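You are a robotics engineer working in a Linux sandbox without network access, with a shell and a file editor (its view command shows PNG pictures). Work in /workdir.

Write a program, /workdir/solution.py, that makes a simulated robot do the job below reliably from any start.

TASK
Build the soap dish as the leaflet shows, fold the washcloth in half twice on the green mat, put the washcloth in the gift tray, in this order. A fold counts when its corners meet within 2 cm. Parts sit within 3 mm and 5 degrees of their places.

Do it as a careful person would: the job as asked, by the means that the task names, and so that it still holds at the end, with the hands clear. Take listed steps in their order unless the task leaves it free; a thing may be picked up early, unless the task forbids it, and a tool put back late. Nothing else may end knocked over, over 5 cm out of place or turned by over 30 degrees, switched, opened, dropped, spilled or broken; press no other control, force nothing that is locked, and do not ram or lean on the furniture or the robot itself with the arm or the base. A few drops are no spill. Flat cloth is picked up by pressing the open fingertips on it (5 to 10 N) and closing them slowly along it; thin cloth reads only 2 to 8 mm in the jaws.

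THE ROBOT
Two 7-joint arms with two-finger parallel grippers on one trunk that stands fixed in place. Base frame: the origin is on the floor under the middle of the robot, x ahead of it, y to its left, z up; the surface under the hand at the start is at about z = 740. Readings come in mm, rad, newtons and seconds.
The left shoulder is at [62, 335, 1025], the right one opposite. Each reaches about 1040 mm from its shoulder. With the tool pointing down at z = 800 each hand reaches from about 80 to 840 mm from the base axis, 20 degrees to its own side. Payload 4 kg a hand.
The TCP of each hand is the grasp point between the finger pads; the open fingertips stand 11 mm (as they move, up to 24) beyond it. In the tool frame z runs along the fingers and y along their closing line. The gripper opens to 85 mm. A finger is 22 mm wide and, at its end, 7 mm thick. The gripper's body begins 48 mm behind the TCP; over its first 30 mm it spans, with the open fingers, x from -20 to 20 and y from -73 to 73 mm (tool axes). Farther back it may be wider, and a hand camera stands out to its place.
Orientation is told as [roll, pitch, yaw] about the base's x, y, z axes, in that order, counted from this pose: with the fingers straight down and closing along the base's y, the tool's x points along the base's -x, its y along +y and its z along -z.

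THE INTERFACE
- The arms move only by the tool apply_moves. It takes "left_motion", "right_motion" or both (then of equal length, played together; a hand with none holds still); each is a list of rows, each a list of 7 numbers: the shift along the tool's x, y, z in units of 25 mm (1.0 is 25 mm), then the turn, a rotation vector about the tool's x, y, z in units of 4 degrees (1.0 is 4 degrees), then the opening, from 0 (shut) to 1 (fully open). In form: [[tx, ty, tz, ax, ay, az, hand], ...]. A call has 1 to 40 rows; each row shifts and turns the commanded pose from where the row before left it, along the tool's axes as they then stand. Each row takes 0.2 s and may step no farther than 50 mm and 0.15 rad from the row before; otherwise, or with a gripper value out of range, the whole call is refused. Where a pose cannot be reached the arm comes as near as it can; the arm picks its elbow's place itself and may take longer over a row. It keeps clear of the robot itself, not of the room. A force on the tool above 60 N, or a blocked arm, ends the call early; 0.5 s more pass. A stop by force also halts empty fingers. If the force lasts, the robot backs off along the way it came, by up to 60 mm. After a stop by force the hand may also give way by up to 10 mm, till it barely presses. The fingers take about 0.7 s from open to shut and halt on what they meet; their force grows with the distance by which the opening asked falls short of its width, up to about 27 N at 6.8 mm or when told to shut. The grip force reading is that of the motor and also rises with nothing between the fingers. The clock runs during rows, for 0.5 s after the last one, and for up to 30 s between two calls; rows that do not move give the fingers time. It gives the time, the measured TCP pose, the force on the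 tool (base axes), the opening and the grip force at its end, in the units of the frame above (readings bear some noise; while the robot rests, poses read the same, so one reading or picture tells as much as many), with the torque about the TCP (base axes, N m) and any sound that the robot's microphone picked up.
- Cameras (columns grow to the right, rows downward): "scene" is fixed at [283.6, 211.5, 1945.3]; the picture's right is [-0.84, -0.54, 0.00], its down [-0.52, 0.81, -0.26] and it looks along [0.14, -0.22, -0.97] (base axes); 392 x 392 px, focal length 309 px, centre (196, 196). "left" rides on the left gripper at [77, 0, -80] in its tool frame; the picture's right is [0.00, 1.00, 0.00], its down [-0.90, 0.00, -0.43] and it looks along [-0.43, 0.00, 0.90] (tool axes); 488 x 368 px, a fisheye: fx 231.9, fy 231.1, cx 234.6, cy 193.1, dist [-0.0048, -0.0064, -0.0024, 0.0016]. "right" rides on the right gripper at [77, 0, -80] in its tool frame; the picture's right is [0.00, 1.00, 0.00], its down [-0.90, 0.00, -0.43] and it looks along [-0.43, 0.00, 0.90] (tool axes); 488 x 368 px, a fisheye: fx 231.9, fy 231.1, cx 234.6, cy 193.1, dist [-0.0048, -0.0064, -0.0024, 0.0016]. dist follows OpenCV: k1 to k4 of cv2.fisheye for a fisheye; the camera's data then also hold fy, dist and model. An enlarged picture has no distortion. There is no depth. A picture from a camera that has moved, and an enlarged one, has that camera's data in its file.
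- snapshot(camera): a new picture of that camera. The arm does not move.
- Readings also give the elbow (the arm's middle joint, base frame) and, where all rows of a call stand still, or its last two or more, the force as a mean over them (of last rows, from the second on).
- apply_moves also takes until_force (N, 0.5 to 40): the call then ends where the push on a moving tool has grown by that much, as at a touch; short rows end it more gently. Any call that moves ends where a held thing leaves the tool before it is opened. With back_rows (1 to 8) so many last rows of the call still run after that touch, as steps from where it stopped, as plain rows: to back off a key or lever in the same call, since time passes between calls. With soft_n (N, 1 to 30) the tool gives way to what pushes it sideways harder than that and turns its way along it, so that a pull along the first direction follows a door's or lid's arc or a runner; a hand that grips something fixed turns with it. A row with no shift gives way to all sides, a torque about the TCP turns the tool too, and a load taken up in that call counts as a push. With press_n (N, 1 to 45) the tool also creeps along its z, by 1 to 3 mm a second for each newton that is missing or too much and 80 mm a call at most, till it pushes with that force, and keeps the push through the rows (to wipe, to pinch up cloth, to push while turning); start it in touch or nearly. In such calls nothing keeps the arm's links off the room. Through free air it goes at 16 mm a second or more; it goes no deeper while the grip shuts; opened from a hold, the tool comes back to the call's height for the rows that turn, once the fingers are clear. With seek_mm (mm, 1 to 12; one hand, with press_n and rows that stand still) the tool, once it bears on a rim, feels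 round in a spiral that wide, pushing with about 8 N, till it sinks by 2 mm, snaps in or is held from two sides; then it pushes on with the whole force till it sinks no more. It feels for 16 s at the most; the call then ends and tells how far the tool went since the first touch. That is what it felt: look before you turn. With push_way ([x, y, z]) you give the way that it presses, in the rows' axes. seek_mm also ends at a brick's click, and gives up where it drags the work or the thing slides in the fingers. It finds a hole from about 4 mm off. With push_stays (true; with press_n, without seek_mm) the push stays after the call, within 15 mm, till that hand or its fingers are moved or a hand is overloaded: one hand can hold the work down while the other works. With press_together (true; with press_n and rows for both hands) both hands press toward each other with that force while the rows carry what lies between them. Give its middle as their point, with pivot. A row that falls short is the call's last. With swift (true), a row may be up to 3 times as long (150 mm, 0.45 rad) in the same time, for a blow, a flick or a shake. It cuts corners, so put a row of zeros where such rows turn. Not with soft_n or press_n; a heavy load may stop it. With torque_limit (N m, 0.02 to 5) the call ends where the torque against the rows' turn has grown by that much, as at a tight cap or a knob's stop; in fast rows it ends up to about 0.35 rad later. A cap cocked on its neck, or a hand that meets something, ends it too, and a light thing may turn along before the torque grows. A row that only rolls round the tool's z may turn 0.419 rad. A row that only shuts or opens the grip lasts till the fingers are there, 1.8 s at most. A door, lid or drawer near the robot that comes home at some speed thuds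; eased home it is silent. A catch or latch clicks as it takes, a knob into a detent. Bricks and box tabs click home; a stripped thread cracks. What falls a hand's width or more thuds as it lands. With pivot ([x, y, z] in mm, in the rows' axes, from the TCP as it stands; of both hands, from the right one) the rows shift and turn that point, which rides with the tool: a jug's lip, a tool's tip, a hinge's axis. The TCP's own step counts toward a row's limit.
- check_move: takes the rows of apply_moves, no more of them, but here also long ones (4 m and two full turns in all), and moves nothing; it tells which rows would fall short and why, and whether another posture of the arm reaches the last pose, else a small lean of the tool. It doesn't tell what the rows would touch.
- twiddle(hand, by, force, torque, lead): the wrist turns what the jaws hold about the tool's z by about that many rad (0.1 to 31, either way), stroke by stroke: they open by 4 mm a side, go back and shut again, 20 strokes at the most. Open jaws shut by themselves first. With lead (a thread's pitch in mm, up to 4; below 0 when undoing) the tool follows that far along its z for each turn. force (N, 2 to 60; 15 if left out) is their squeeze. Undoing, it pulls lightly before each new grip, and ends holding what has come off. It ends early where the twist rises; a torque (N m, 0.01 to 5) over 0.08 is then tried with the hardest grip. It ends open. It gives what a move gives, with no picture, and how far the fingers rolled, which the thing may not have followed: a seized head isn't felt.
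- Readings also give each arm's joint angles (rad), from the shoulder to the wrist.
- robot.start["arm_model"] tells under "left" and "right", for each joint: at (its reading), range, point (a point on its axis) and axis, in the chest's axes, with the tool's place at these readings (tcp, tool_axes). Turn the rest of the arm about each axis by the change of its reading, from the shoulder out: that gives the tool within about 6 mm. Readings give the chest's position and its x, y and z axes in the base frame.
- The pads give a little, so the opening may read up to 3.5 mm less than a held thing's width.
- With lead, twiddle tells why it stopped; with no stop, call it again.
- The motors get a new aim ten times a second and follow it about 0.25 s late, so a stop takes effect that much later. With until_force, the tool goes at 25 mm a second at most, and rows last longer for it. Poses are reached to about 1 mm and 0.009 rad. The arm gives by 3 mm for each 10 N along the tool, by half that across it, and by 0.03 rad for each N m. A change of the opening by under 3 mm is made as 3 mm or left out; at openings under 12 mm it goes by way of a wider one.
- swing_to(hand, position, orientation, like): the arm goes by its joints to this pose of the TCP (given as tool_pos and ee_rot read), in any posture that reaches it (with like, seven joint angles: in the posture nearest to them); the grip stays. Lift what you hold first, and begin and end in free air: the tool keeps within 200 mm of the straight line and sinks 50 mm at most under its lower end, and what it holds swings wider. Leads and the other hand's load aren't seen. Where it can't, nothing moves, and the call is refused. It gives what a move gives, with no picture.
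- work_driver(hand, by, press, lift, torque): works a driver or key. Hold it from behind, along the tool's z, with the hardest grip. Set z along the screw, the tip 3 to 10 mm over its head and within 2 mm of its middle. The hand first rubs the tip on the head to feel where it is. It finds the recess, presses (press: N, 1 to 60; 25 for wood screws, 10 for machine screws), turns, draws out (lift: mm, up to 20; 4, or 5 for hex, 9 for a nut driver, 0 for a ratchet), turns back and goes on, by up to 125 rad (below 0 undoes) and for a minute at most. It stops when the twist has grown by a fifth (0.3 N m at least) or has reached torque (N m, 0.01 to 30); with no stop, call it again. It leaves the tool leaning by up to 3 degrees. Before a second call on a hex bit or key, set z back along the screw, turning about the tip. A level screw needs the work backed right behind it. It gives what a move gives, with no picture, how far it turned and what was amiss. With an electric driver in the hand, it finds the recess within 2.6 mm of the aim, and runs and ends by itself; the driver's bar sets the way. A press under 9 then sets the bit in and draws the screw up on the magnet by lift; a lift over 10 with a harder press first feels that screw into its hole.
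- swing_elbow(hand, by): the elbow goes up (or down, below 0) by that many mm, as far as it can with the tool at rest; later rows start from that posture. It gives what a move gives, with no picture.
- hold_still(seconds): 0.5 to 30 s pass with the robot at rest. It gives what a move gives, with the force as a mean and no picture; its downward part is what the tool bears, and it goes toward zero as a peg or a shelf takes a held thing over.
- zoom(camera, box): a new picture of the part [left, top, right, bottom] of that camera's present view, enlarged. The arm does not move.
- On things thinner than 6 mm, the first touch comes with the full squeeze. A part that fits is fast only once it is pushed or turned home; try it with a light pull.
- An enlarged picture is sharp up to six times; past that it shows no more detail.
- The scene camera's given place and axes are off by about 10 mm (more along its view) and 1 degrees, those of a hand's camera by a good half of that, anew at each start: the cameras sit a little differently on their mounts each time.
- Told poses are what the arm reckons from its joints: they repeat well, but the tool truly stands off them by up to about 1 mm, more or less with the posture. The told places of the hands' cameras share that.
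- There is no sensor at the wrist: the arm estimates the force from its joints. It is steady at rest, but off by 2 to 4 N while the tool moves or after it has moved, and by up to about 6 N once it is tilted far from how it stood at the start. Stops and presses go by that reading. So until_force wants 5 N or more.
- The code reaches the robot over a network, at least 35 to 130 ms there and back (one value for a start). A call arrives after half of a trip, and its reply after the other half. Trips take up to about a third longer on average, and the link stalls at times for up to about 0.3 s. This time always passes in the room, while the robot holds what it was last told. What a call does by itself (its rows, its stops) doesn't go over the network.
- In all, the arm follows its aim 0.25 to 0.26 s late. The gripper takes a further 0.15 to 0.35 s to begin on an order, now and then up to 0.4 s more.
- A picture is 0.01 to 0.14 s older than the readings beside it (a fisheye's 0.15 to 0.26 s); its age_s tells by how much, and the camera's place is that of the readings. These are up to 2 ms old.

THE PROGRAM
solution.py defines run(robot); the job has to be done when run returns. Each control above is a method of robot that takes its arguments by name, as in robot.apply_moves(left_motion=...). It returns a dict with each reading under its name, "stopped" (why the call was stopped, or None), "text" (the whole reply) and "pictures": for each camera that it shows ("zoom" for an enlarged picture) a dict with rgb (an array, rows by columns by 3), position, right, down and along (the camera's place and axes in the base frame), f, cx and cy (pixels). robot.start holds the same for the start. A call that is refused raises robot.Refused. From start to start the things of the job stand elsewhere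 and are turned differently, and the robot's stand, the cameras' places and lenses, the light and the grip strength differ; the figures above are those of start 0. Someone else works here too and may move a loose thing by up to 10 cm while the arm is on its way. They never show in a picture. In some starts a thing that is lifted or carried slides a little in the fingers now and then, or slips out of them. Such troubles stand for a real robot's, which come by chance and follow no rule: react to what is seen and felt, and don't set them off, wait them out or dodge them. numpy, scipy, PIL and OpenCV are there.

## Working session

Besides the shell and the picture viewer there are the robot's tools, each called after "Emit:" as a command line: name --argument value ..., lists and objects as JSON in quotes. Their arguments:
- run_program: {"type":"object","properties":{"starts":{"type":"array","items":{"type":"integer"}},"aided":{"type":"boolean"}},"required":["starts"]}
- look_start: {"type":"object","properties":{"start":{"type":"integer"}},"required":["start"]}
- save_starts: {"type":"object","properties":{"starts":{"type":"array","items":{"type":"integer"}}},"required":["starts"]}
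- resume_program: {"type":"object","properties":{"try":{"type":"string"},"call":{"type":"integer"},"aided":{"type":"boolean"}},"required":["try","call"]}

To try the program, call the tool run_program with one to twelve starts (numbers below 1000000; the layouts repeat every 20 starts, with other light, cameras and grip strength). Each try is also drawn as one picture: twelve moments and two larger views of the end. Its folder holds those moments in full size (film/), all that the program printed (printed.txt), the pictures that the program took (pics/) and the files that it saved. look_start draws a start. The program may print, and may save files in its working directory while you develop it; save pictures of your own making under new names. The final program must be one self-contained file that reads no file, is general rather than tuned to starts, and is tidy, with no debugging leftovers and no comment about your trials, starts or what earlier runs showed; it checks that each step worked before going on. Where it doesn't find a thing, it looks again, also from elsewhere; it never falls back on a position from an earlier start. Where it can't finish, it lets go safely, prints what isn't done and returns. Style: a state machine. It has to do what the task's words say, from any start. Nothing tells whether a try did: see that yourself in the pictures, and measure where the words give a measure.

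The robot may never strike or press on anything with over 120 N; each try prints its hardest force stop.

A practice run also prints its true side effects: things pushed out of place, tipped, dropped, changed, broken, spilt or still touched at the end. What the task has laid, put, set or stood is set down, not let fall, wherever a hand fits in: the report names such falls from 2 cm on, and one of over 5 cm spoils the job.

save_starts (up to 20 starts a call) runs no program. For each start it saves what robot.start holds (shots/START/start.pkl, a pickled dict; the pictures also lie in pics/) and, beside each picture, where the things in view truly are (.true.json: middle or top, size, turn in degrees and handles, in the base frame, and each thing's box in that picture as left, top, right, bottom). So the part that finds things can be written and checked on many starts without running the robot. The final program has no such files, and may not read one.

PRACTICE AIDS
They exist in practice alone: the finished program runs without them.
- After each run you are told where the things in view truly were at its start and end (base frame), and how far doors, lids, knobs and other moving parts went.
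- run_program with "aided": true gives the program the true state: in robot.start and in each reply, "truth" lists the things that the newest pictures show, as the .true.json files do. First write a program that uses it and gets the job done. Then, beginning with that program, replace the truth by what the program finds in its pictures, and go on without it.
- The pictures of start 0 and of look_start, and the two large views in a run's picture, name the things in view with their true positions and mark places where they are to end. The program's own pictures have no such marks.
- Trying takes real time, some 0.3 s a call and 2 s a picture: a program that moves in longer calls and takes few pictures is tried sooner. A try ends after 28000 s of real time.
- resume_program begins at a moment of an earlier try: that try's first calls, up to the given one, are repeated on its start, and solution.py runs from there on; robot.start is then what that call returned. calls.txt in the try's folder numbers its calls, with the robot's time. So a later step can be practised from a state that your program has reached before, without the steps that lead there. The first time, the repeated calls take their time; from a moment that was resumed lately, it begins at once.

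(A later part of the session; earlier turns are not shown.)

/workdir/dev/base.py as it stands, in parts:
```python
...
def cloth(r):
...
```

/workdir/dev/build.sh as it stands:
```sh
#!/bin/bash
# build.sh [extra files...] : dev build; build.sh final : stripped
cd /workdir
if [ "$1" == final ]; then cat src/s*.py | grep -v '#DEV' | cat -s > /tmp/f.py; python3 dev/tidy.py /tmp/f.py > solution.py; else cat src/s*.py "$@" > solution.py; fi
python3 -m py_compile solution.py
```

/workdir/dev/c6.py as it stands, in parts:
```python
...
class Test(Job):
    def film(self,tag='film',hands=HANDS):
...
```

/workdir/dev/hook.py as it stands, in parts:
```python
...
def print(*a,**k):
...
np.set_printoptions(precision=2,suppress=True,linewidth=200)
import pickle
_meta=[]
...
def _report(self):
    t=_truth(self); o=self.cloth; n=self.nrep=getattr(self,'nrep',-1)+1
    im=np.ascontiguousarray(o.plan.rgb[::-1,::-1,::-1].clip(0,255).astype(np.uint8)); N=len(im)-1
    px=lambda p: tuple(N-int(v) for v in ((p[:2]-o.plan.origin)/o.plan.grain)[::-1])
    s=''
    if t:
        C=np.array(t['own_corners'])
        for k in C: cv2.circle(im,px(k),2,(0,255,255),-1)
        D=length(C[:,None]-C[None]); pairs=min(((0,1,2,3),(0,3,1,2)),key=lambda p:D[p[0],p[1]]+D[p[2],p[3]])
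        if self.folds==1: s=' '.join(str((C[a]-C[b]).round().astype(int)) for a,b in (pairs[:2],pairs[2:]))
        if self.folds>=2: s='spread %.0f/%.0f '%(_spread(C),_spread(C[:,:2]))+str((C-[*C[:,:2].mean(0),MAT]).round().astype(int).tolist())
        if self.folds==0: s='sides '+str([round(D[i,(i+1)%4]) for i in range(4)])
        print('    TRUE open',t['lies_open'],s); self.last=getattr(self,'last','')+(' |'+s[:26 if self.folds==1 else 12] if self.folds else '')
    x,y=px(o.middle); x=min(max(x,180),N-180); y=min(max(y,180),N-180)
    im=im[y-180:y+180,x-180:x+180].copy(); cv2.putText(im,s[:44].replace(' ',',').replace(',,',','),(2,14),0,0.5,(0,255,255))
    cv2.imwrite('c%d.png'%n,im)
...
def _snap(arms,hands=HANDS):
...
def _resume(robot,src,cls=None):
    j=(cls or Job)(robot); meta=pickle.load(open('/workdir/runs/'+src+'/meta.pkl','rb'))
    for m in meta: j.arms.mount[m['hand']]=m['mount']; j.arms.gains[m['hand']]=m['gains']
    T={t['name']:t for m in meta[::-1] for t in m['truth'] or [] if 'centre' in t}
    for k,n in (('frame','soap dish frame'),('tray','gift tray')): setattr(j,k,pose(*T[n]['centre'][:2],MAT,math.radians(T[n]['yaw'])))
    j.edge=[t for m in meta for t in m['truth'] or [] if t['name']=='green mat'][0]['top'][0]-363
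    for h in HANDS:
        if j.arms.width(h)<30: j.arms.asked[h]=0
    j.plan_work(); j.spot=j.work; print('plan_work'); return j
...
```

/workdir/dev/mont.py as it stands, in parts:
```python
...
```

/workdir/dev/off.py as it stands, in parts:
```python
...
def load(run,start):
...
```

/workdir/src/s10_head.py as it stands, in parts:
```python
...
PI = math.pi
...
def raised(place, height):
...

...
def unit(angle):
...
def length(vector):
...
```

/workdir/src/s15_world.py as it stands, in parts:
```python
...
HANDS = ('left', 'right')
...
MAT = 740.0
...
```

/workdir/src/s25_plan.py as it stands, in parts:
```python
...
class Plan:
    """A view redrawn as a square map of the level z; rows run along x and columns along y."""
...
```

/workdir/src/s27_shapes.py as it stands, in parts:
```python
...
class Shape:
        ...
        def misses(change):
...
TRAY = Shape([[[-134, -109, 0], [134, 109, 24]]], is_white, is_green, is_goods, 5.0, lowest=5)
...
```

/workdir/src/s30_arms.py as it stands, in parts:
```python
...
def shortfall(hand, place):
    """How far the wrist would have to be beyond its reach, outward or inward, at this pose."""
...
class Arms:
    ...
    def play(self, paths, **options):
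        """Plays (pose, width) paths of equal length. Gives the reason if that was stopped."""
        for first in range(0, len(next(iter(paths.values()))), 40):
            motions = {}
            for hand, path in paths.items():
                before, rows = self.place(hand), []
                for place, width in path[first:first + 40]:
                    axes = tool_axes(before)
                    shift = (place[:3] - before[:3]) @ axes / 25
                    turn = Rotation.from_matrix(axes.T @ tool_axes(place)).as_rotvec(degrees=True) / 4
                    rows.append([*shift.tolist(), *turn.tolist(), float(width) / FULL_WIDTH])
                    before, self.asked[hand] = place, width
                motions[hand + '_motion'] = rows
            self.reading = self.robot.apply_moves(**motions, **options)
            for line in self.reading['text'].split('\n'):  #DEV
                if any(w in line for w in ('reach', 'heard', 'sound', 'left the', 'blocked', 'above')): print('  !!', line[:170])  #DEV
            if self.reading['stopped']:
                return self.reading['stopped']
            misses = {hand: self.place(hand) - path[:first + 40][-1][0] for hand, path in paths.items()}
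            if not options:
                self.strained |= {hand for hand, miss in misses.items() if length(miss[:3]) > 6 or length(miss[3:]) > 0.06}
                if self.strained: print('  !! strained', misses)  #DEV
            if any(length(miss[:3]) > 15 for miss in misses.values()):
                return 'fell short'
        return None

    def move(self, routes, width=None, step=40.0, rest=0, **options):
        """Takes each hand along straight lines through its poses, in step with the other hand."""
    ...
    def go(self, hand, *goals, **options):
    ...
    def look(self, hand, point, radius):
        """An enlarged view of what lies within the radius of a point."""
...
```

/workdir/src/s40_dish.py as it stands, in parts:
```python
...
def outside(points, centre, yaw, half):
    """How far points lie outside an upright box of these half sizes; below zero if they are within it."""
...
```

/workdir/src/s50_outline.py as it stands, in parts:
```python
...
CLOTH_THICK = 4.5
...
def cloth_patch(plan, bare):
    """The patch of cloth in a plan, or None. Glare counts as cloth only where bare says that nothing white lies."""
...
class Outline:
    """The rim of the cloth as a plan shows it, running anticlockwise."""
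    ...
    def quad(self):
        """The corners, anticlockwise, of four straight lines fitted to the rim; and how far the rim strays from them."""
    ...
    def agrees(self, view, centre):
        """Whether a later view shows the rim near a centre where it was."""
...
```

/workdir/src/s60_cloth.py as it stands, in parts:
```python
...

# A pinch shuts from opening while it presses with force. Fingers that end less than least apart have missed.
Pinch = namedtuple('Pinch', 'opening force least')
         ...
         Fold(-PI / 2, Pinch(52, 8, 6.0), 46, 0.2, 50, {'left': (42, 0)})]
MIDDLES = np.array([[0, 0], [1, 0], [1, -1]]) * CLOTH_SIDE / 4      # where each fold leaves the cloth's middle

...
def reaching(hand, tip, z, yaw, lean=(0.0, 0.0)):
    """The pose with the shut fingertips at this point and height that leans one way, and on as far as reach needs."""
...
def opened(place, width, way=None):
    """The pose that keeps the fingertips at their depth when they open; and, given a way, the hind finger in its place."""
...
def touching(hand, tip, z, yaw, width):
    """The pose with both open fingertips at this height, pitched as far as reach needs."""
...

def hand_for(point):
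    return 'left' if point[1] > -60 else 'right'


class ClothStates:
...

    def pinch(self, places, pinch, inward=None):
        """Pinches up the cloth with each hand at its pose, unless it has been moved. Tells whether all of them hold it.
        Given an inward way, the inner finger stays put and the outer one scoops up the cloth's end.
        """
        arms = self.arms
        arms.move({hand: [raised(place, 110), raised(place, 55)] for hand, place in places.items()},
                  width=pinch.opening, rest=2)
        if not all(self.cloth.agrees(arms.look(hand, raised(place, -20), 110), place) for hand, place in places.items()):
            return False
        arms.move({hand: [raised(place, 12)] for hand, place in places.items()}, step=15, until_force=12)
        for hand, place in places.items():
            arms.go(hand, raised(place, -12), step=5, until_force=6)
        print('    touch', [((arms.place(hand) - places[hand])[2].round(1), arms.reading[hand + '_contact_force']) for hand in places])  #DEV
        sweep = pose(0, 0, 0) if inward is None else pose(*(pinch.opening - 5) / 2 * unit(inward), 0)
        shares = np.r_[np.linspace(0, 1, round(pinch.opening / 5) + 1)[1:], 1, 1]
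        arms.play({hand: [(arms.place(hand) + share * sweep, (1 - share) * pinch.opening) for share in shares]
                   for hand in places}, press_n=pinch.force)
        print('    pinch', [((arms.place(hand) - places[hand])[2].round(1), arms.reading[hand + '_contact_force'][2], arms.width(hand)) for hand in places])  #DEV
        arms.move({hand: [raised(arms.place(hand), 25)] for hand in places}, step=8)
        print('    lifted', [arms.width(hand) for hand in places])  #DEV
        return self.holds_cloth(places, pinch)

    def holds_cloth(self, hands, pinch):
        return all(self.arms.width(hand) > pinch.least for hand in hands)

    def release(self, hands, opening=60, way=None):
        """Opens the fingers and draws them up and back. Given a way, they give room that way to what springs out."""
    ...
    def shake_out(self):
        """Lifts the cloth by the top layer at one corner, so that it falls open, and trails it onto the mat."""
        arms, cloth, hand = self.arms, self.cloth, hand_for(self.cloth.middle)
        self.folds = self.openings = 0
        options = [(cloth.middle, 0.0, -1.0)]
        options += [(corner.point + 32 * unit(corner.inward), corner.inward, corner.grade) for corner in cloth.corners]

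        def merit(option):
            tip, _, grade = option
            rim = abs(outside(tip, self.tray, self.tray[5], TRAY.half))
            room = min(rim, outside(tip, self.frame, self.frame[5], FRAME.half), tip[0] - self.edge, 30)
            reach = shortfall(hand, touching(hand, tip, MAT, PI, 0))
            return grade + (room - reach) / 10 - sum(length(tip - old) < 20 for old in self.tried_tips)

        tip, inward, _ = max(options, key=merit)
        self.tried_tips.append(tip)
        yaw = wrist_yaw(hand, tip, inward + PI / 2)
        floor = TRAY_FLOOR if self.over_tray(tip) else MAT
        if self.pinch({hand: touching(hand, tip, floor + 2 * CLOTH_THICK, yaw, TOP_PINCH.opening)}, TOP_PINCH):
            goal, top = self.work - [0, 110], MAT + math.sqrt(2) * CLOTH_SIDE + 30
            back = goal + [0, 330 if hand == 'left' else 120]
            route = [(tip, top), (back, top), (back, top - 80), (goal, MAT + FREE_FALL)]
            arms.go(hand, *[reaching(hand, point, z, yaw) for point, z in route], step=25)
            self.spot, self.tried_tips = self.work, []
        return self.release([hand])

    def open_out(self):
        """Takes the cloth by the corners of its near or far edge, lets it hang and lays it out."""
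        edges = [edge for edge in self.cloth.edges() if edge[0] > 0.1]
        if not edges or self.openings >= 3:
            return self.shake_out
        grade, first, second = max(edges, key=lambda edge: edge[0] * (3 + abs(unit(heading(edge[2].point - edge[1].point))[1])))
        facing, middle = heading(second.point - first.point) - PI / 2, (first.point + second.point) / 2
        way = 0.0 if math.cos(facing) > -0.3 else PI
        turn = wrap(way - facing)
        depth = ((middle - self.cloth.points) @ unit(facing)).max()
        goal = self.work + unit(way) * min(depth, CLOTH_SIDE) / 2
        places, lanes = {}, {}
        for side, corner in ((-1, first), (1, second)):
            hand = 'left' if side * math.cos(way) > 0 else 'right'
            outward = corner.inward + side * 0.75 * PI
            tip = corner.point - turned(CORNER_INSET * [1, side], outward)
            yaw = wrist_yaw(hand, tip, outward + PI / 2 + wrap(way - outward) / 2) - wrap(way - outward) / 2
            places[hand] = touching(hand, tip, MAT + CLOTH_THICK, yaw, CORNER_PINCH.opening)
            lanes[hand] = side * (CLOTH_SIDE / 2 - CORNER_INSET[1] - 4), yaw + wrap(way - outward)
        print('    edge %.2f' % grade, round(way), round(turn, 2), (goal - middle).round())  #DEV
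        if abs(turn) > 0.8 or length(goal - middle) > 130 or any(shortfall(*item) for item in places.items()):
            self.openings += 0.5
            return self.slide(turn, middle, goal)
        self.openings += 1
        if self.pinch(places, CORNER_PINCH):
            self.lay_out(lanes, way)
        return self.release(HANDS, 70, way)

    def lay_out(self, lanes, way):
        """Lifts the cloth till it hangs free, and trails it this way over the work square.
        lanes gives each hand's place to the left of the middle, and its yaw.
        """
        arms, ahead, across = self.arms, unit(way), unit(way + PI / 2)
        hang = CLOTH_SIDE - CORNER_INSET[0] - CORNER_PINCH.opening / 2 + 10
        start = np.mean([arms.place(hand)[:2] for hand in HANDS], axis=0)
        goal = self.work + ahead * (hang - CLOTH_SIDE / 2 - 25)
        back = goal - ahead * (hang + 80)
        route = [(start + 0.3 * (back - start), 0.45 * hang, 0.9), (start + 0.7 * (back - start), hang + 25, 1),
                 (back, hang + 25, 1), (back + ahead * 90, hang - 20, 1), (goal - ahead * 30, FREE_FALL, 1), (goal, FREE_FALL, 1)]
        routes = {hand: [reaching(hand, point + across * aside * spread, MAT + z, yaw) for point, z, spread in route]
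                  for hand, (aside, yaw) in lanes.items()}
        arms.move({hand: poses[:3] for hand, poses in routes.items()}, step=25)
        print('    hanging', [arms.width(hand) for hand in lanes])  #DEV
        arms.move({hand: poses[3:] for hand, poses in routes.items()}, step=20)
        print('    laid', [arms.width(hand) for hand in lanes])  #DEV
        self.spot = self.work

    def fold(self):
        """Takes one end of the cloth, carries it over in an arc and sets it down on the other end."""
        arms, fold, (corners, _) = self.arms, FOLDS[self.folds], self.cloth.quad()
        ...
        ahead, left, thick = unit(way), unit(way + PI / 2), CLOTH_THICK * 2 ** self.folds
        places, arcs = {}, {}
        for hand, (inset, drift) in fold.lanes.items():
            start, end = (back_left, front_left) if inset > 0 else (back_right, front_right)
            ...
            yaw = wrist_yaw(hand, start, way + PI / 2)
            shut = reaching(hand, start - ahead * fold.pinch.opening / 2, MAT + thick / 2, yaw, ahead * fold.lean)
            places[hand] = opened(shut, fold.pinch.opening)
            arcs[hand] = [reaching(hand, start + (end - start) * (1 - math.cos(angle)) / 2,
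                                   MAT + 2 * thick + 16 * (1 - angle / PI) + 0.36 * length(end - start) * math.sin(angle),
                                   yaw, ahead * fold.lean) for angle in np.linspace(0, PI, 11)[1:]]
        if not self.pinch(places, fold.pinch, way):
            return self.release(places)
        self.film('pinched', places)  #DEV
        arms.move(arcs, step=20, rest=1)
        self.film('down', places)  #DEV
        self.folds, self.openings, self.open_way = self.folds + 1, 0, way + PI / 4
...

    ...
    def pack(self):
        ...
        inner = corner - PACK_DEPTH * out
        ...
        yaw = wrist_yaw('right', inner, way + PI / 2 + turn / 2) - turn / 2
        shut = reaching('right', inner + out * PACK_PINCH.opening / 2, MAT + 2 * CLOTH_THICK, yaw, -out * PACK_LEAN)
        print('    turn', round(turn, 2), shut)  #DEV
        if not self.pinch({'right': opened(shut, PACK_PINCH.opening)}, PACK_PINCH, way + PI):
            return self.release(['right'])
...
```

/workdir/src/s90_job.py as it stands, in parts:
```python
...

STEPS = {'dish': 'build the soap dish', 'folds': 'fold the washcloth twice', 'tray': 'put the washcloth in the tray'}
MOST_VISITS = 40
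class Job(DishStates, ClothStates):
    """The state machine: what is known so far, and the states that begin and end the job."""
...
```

```bash
cd /workdir; cat >> dev/off.py <<'E'
def cloth_views(run,start):
    """(folds attempted, shown, view, outline, true corners) for each find_cloth"""
    g=load(run,start); last=None; out=[]
    for l in open(f'/workdir/runs/{run}_start{start}/log.txt'):
        if '[view' in l: last=int(l.split()[1][:-1])
        if l.startswith('    cloth '):
            w=l.split(); k=int(w[1]); mid=np.array([float(x) for x in l[l.index('[')+1:l.index(']')].split()])
            out.append((k,w[2],last,mid))
    def get(i):
        k,sh,n,mid=out[i]; v=g(n); tr=[t for t in v.all if t['name']=='gift tray']
        intray=bool(tr) and length(mid-(tr[0].get('centre') or tr[0]['top'])[:2])<100
        plan=Plan(v,mid,220,(745 if intray else 740)+4.5*2**k); bare=np.ones(plan.xy.shape[:2],bool)
        if tr: t=tr[0]; bare=outside(plan.xy,np.array(t.get('centre') or t['top']),math.radians(t['yaw']),TRAY.half)>20
        bare&=plan.xy[...,0]>[t for m in g.meta for t in m['truth'] or [] if t['name']=='green mat'][0]['top'][0]-368
        return v,Outline(plan,cloth_patch(plan,bare)),np.array([t for t in v.all if t['name']=='washcloth'][0]['own_corners'])
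    get.list=out
    return get
E
cat > /tmp/a.py <<'E'
exec(open('/workdir/dev/off.py').read())
for s in (0,1,2,3,6,7,8,9):
    g=cloth_views('038',s); i=next(k for k,o in enumerate(g.list) if o[0]==0 and o[1]=='0')
    v,o,C=g(i); q,_=o.quad(); q=np.roll(q,-np.argmin(q@[1,1]),axis=0)
    T=np.array([C[np.argmin(length(C[:,:2]-p))] for p in q]); tips=np.array([c.point for c in o.corners]); K=np.array([tips[np.argmin(length(tips-p))] for p in q])
    v,o,C1=g(i+1); T1=np.array([C1[np.argmin(length(C[:,:2]-p))] for p in q])
    print(s,(q-T[:,:2]).round().astype(int).tolist(),(K-T[:,:2]).round().astype(int).tolist(),(T[:,2]-740).astype(int),'moved',(T1-T)[1:3,:2].astype(int).tolist(),'shear',(T[1]-T[0])[1],(T[2]-T[3])[1])
E
python3 /tmp/a.py
```

```text
0 [[-6, 0], [-1, -1], [-1, 2], [-4, 1]] [[0, 1], [0, 1], [-1, -1], [2, -1]] [7 3 3 3] moved [[-6, 0], [-11, 3]] shear 0.0 -1.0
1 [[-5, -2], [-4, -7], [-2, -1], [-6, -2]] [[0, 1], [-3, -1], [-1, -2], [-1, -2]] [3 4 3 3] moved [[-5, -3], [-6, 5]] shear 22.0 12.0
2 [[-5, -1], [-3, -3], [-1, 1], [-3, 1]] [[1, -1], [-1, 0], [0, -2], [1, -2]] [7 4 3 3] moved [[-9, -3], [-6, 3]] shear 8.0 4.0
3 [[-5, -1], [-3, -3], [-2, 0], [-4, 0]] [[2, -1], [-2, 0], [-1, -2], [0, -2]] [6 4 3 3] moved [[-5, -1], [-3, 2]] shear 16.0 14.0
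6 [[-4, -1], [-2, 0], [0, 1], [-3, 1]] [[2, 1], [-2, 1], [0, -1], [2, 0]] [6 3 3 3] moved [[-8, -1], [-2, 2]] shear 6.0 5.0
7 [[-5, -2], [-3, -3], [-1, 1], [-3, 1]] [[0, -1], [-1, 1], [-1, -1], [0, -2]] [8 4 3 3] moved [[-9, 1], [-10, 5]] shear 9.0 7.0
8 [[-5, -3], [-2, -2], [-1, 0], [-4, 0]] [[1, 0], [0, 2], [-1, -1], [1, -1]] [6 3 3 3] moved [[-9, -2], [-4, -2]] shear 4.0 3.0
9 [[-4, 0], [0, -2], [1, 1], [-2, 2]] [[3, -1], [0, -1], [1, -2], [3, 0]] [6 3 3 3] moved [[-3, 0], [-3, 3]] shear 4.0 5.0
```

```bash
cd /workdir; python3 - <<'E'
def sub(f,a,b,n=1):
    s=open(f).read(); assert s.count(a)>=1,(f,a); open(f,'w').write(s.replace(a,b,n))
f='src/s60_cloth.py'
s=open(f).read()
a=s.index('# A pinch shuts'); b=s.index('MIDDLES =')
s=s[:a]+'''# A pinch presses with force and goes through stages of (opening, lean) till the fingers are shut.
# Fingers that end less than least apart have missed.
Pinch = namedtuple('Pinch', 'force least stages')
CORNER_PINCH = Pinch(7, 2.5, [(36, 0), (0, 0)])
TOP_PINCH = Pinch(6, 1.8, [(28, 0), (0, 0)])
PACK_PINCH = Pinch(7, 6.5, [(60, 0.3), (0, 0.3)])
CORNER_INSET = np.array([19.0, 17.0])   # from the edge that is taken, and from the side
FREE_FALL = 42.0                        # how high the fingers let go of a flap that is to spring flat
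PACK_DEPTH = 44.0                       # how far from the corner the inner finger lands
PACK_LEAN = 0.3

# A fold takes one end of the cloth and carries it the given way over to the other end. The inner finger lands
# depth from the end; it lets go short of the other end, with the hand at a lean.
# Each hand's lane lies that far from the left side (below zero: from the right) and drifts to the left.
# The first fold's drift leaves its top layer short where the second fold gives that layer the inner, shorter bend.
Fold = namedtuple('Fold', 'way pinch depth short lean lanes')
FOLDS = [Fold(0.0, Pinch(8, 1.8, [(40, 0.1), (30, 0.12), (24, -0.45), (0, -0.3)]), 34, 36, 0.1, {'left': (17, -12), 'right': (-17, -6)}),
         Fold(-PI / 2, Pinch(8, 3.5, [(52, 0.2), (42, 0.24), (32, -0.4), (0, -0.3)]), 46, 50, 0.1, {'left': (42, 6)})]
'''+s[b:]
a=s.index('def hand_for')
s=s[:a]+'''def closing(pinch):
    """The openings and leans of a pinch, row by row."""
    rows = [np.array(pinch.stages[0], float)]
    for stage in pinch.stages[1:]:
        rows += list(np.linspace(rows[-1], stage, math.ceil(max(abs(stage - rows[-1]) / [5.2, 0.1])) + 1)[1:])
    return rows + rows[-1:] * 2


def nipping(hand, tip, z, yaw, pinch):
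    """The path on which both fingers close in on a point of the cloth."""
    place = touching(hand, tip, z, yaw, pinch.stages[0][0])
    return [(place, width) for width, _ in closing(pinch)]


def scooping(hand, tip, z, yaw, inward, pinch):
    """The path on which the inner finger stays on a point of the cloth while the outer one turns up the cloth's end."""
    return [(opened(reaching(hand, tip, z, yaw, lean * unit(inward)), width, inward + PI), width)
            for width, lean in closing(pinch)]


'''+s[a:]
a=s.index('    def pinch(self'); b=s.index('    def holds_cloth')
s=s[:a]+'''    def pinch(self, paths, pinch):
        """Pinches up the cloth with each hand on its path, unless it has been moved. Tells whether all of them hold it."""
        arms, places = self.arms, {hand: path[0][0] for hand, path in paths.items()}
        arms.move({hand: [raised(place, 110), raised(place, 55)] for hand, place in places.items()},
                  width=pinch.stages[0][0], rest=2)
        if not all(self.cloth.agrees(arms.look(hand, raised(place, -20), 110), place) for hand, place in places.items()):
            return False
        arms.move({hand: [raised(place, 12)] for hand, place in places.items()}, step=15, until_force=12)
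        for hand, place in places.items():
            arms.go(hand, raised(place, -12), step=5, until_force=6)
        print('    touch', [((arms.place(hand) - places[hand])[2].round(1), arms.reading[hand + '_contact_force'][2]) for hand in places])  #DEV
        above = {hand: arms.place(hand)[2] - place[2] for hand, place in places.items()}
        self.shut({hand: [(raised(place, above[hand]), width) for place, width in path[1:]] for hand, path in paths.items()},
                  press_n=pinch.force)
        print('    pinch', [((arms.place(hand) - paths[hand][-1][0])[2].round(1), arms.reading[hand + '_contact_force'][2], arms.width(hand)) for hand in places])  #DEV
        arms.move({hand: [raised(arms.place(hand), 25)] for hand in places}, step=8)
        print('    lifted', [arms.width(hand) for hand in places])  #DEV
        return self.holds_cloth(places, pinch)

    def shut(self, paths, **options): return self.arms.play(paths, **options)  #DEV

'''+s[b:]
s=s.replace("self.pinch({hand: touching(hand, tip, floor + 2 * CLOTH_THICK, yaw, TOP_PINCH.opening)}, TOP_PINCH)","self.pinch({hand: nipping(hand, tip, floor + 2 * CLOTH_THICK, yaw, TOP_PINCH)}, TOP_PINCH)")
s=s.replace("        places, lanes = {}, {}\n","        paths, lanes = {}, {}\n")
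s=s.replace("places[hand] = touching(hand, tip, MAT + CLOTH_THICK, yaw, CORNER_PINCH.opening)","paths[hand] = nipping(hand, tip, MAT + CLOTH_THICK, yaw, CORNER_PINCH)")
s=s.replace("any(shortfall(*item) for item in places.items())","any(shortfall(hand, paths[hand][0][0]) for hand in HANDS)")
s=s.replace("self.pinch(places, CORNER_PINCH)","self.pinch(paths, CORNER_PINCH)")
s=s.replace("CORNER_PINCH.opening / 2 + 10","CORNER_PINCH.stages[0][0] / 2 + 10")
s=s.replace("        places, arcs = {}, {}\n","        paths, arcs = {}, {}\n")
s=s.replace('''            shut = reaching(hand, start - ahead * fold.pinch.opening / 2, MAT + thick / 2, yaw, ahead * fold.lean)
            places[hand] = opened(shut, fold.pinch.opening)
''','''            paths[hand] = scooping(hand, start, MAT + thick, yaw, way, fold.pinch)
''')
s=s.replace("yaw, ahead * fold.lean) for angle in np.linspace(0, PI, 11)[1:]]","yaw, ahead * np.interp(angle, [0, PI], [fold.pinch.stages[-1][1], fold.lean]))\n                          for angle in np.linspace(0, PI, 11)[1:]]")
s=s.replace('''        if not self.pinch(places, fold.pinch, way):
            return self.release(places)
        self.film('pinched', places)  #DEV
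        arms.move(arcs, step=20, rest=1)
        self.film('down', places)  #DEV''','''        if not self.pinch(paths, fold.pinch):
            return self.release(paths)
        self.film('pinched', paths)  #DEV
        arms.move(arcs, step=20, rest=1)
        self.film('down', paths)  #DEV''')
s=s.replace('''        shut = reaching('right', inner + out * PACK_PINCH.opening / 2, MAT + 2 * CLOTH_THICK, yaw, -out * PACK_LEAN)
        print('    turn', round(turn, 2), shut)  #DEV
        if not self.pinch({'right': opened(shut, PACK_PINCH.opening)}, PACK_PINCH, way + PI):''','''        print('    turn', round(turn, 2))  #DEV
        if not self.pinch({'right': scooping('right', inner, MAT + 4 * CLOTH_THICK, yaw, way + PI, PACK_PINCH)}, PACK_PINCH):''')
open(f,'w').write(s)
sub('src/s30_arms.py',"if length(miss[:3]) > 6 or length(miss[3:]) > 0.06}","if length(miss[:3]) > 10 or length(miss[3:]) > 0.06}")
sub('src/s30_arms.py',"                if self.strained: print('  !! strained', misses)  #DEV","                if any(length(m[:3]) > 10 or length(m[3:]) > 0.06 for m in misses.values()): print('  !! strained', misses)  #DEV")
E
cat > dev/r2.py <<'E'
FILM=True
class Test(Job):
    def shut(self,paths,**o):
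        n=len(next(iter(paths.values())))
        for a,b in ((0,2),(2,5),(5,8),(8,11),(11,n)):
            off={h:self.arms.place(h)[2]-p[a-1][0][2] if a else 0 for h,p in paths.items()}
            self.arms.play({h:[(raised(q,off[h]),w) for q,w in p[a:b]] for h,p in paths.items()},**o); _snap(self.arms,paths)
    def check_tray(self): return None
    def open_out(self): return None
def run(robot):
    j=_resume(robot,'024_start2',Test); print(os.getcwd()); j.run(j.find_cloth)
    builtins.print(''.join(l for l in open('log.txt') if 'TRUE' in l or 'lifted' in l))
E
sed -i 's/^import pickle$/import pickle,os/' dev/hook.py; bash dev/build.sh dev/hook.py dev/r2.py
```

```text
(no output)
```

Emit:
resume_program --try "024_start2" --call 44 --aided true

```text
start 2: the program ran to its end; ended at 125 s after 41 calls; force stops 0; side effects: none; picture: runs/039_start2/film.png
truly, at the start (base frame, mm): soap dish frame middle [411.0, -317.0, 748.0], turned -86.0 degrees; wooden slat middle [729.0, -369.0, 754.0], turned 88.0 degrees; wooden slat middle [691.0, -368.0, 754.0], turned 88.0 degrees; wooden slat middle [653.0, -366.0, 754.0], turned 88.0 degrees; wooden slat middle [615.0, -365.0, 754.0], turned 88.0 degrees; wooden slat middle [577.0, -364.0, 754.0], turned 88.0 degrees; wooden slat middle [539.0, -363.0, 754.0], turned 88.0 degrees; violet soap bar middle [631.0, -459.0, 757.0], turned 178.0 degrees; washcloth middle [625.0, 111.0, 760.0], its own corners [[663.0, 51.0, 743.0], [581.0, 118.0, 743.0], [564.0, 231.0, 749.0], [749.0, 118.0, 745.0]], 41% lying open; green mat top [734.0, -180.0, 740.0], turned 90.0 degrees; gift tray top [632.0, -412.0, 745.0], turned 178.0 degrees; gift tray middle [632.0, -412.0, 752.0], turned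 178.0 degrees; wing nut middle [661.0, -750.0, 758.0], turned -180.0 degrees
truly, at the end (base frame, mm): soap dish frame middle [411.0, -317.0, 748.0], turned -86.0 degrees; wooden slat middle [729.0, -369.0, 754.0], turned 88.0 degrees; wooden slat middle [691.0, -368.0, 754.0], turned 88.0 degrees; wooden slat middle [653.0, -366.0, 754.0], turned 88.0 degrees; wooden slat middle [615.0, -365.0, 754.0], turned 88.0 degrees; wooden slat middle [577.0, -364.0, 754.0], turned 88.0 degrees; wooden slat middle [539.0, -363.0, 754.0], turned 88.0 degrees; violet soap bar middle [631.0, -459.0, 757.0], turned 178.0 degrees; washcloth middle [589.0, 25.0, 747.0], its own corners [[661.0, -104.0, 744.0], [653.0, 151.0, 758.0], [635.0, 165.0, 743.0], [652.0, -103.0, 744.0]], 51% lying open; green mat top [734.0, -180.0, 740.0], turned 90.0 degrees; gift tray top [632.0, -412.0, 745.0], turned 178.0 degrees; gift tray middle [632.0, -412.0, 752.0], turned 178.0 degrees
    TRUE open 1.0 sides [265, 267, 263, 264]
    lifted [4.0, 3.6]
    TRUE open 0.51 [ 9 -1  0] [ 18 -14  15]
```

```bash
cd /workdir; d=$(ls -d runs/*/ | sort | tail -1); echo $d; grep -E 'touch|pinch|!!|^/' $d/log.txt | sed 's/np.float64(\([-0-9.]*\))/\1/g' | cut -c1-170; python3 - $d <<'E'
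import cv2,sys,numpy as np
im=cv2.imread(sys.argv[1]+'snap.png'); a=im[:200,:1600]; b=im[200:,:1600]; c=im[:200,1600:3200]
c=np.pad(c,((0,0),(0,1600-c.shape[1]),(0,0)))
cv2.imwrite('v/a.png',cv2.resize(np.vstack([a,b,c]),None,fx=0.85,fy=0.85,interpolation=cv2.INTER_AREA))
E
```

```text
runs/039_start2/
/workdir/runs/039_start2
    touch [(0.6, 0.1), (0.7, 1.8)]
    pinch [(0.6, 11.6, 4.0), (0.4, 10.0, 3.6)]
    pinched [4.0, 3.6]
    pinched [[427, -110, 33], [416, 154, 27], [640, 164, 3], [647, -105, 6]] [4.0, 3.6] spread 347
```

View /workdir/v/a.png

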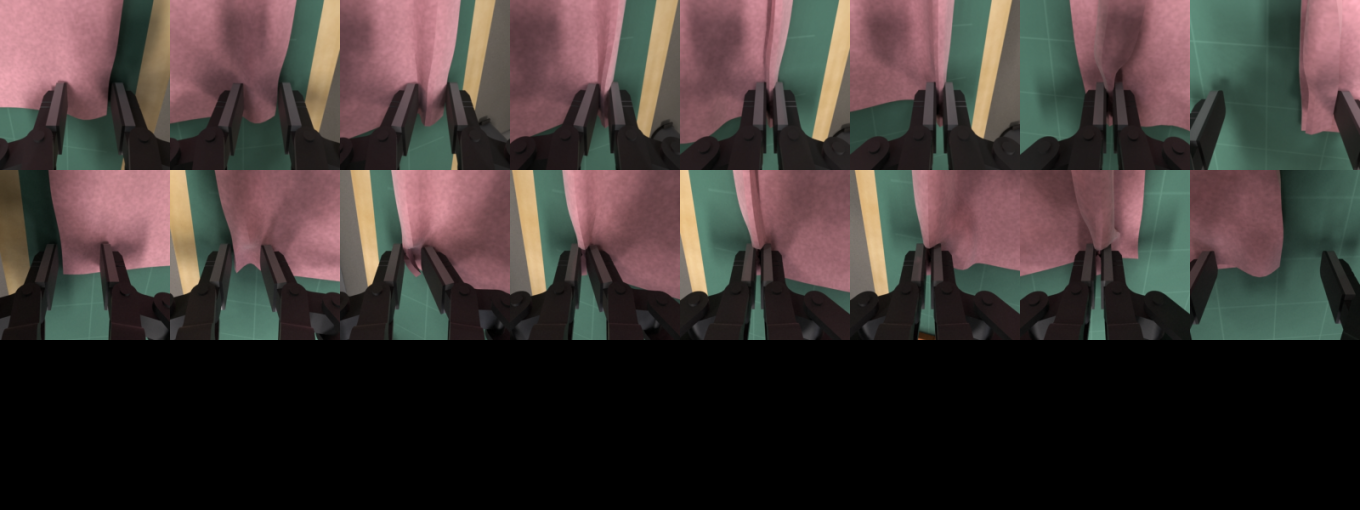

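```bash
cd /workdir; sed -i '/def shut(self, paths/,+1d; s/        self.shut({hand/        arms.play({hand/' src/s60_cloth.py
cat > dev/c2.py <<'E'
START=int(os.getcwd().split('start')[-1])
class Test(Job):
    def inspect_dish(self): return self.plan_work
    def find_cloth(self):
        if self.visits['find_cloth']>6: return None
        k=self.folds; nxt=Job.find_cloth(self)
        if k==0: return nxt
        self.folds=k
        return self.fold if k==1 else self.after
    def after(self): return None
def run(robot):
    j=Test(robot); j.run(j.get_ready)
E
cat > dev/v.py <<'E'
L1={'left': (17, -12), 'right': (-17, -6)}
F1=[Fold(0.0, Pinch(8, 1.8, [(39, 0.1), (0, 0.1)]), 36, 38, 0.1, L1),
    Fold(0.0, Pinch(8, 1.8, [(42, 0.1), (24, 0.17), (12, 0.35), (0, 0.35)]), 36, 38, 0.1, L1),
    Fold(0.0, Pinch(8, 1.8, [(52, 0.08), (24, 0.17), (12, 0.35), (0, 0.35)]), 46, 48, 0.1, L1)]
F2=[Fold(-PI / 2, Pinch(8, 3.5, [(52, 0.17), (30, 0.29), (14, 0.55), (0, 0.55)]), 46, 50, 0.2, {'left': (42, 6)}),
    Fold(-PI / 2, Pinch(8, 3.5, [(64, 0.14), (45, 0.2), (30, 0.29), (14, 0.55), (0, 0.55)]), 58, 62, 0.2, {'left': (42, 6)})]
FOLDS[:]=F1[START%3],F2[START%2]
E
cat > dev/ff.sh <<'E'
#!/bin/bash
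# ff.sh RUN : fold results per start
cd /workdir; for d in $(ls -d runs/$1_start* | sort -V); do echo -n "${d#*_start}: "; sed -n '/^plan_work/,$p' $d/log.txt | awk '/cloth 0 0/{f=1} f' | grep -E "pinch |down|TRUE|!!|cloth [12] None${2}" | grep -v 'sides' | head -${N:-9} | sed 's/np.float64(\([-0-9.]*\))/\1/g; s/TRUE open [0-9.]*//; s/([-0-9.]*, [-0-9.]*, \([0-9.]*\))/\1/g; s/pinch /p/; s/down /d/; s/spread//; s/\(cloth . None\).*area [0-9.]*/X/' | tr -s ' ' | tr -d ',' | cut -c1-90 | tr '\n' '|'; echo; done
E
bash dev/build.sh dev/hook.py dev/c2.py dev/v.py
```

```text
(no output)
```

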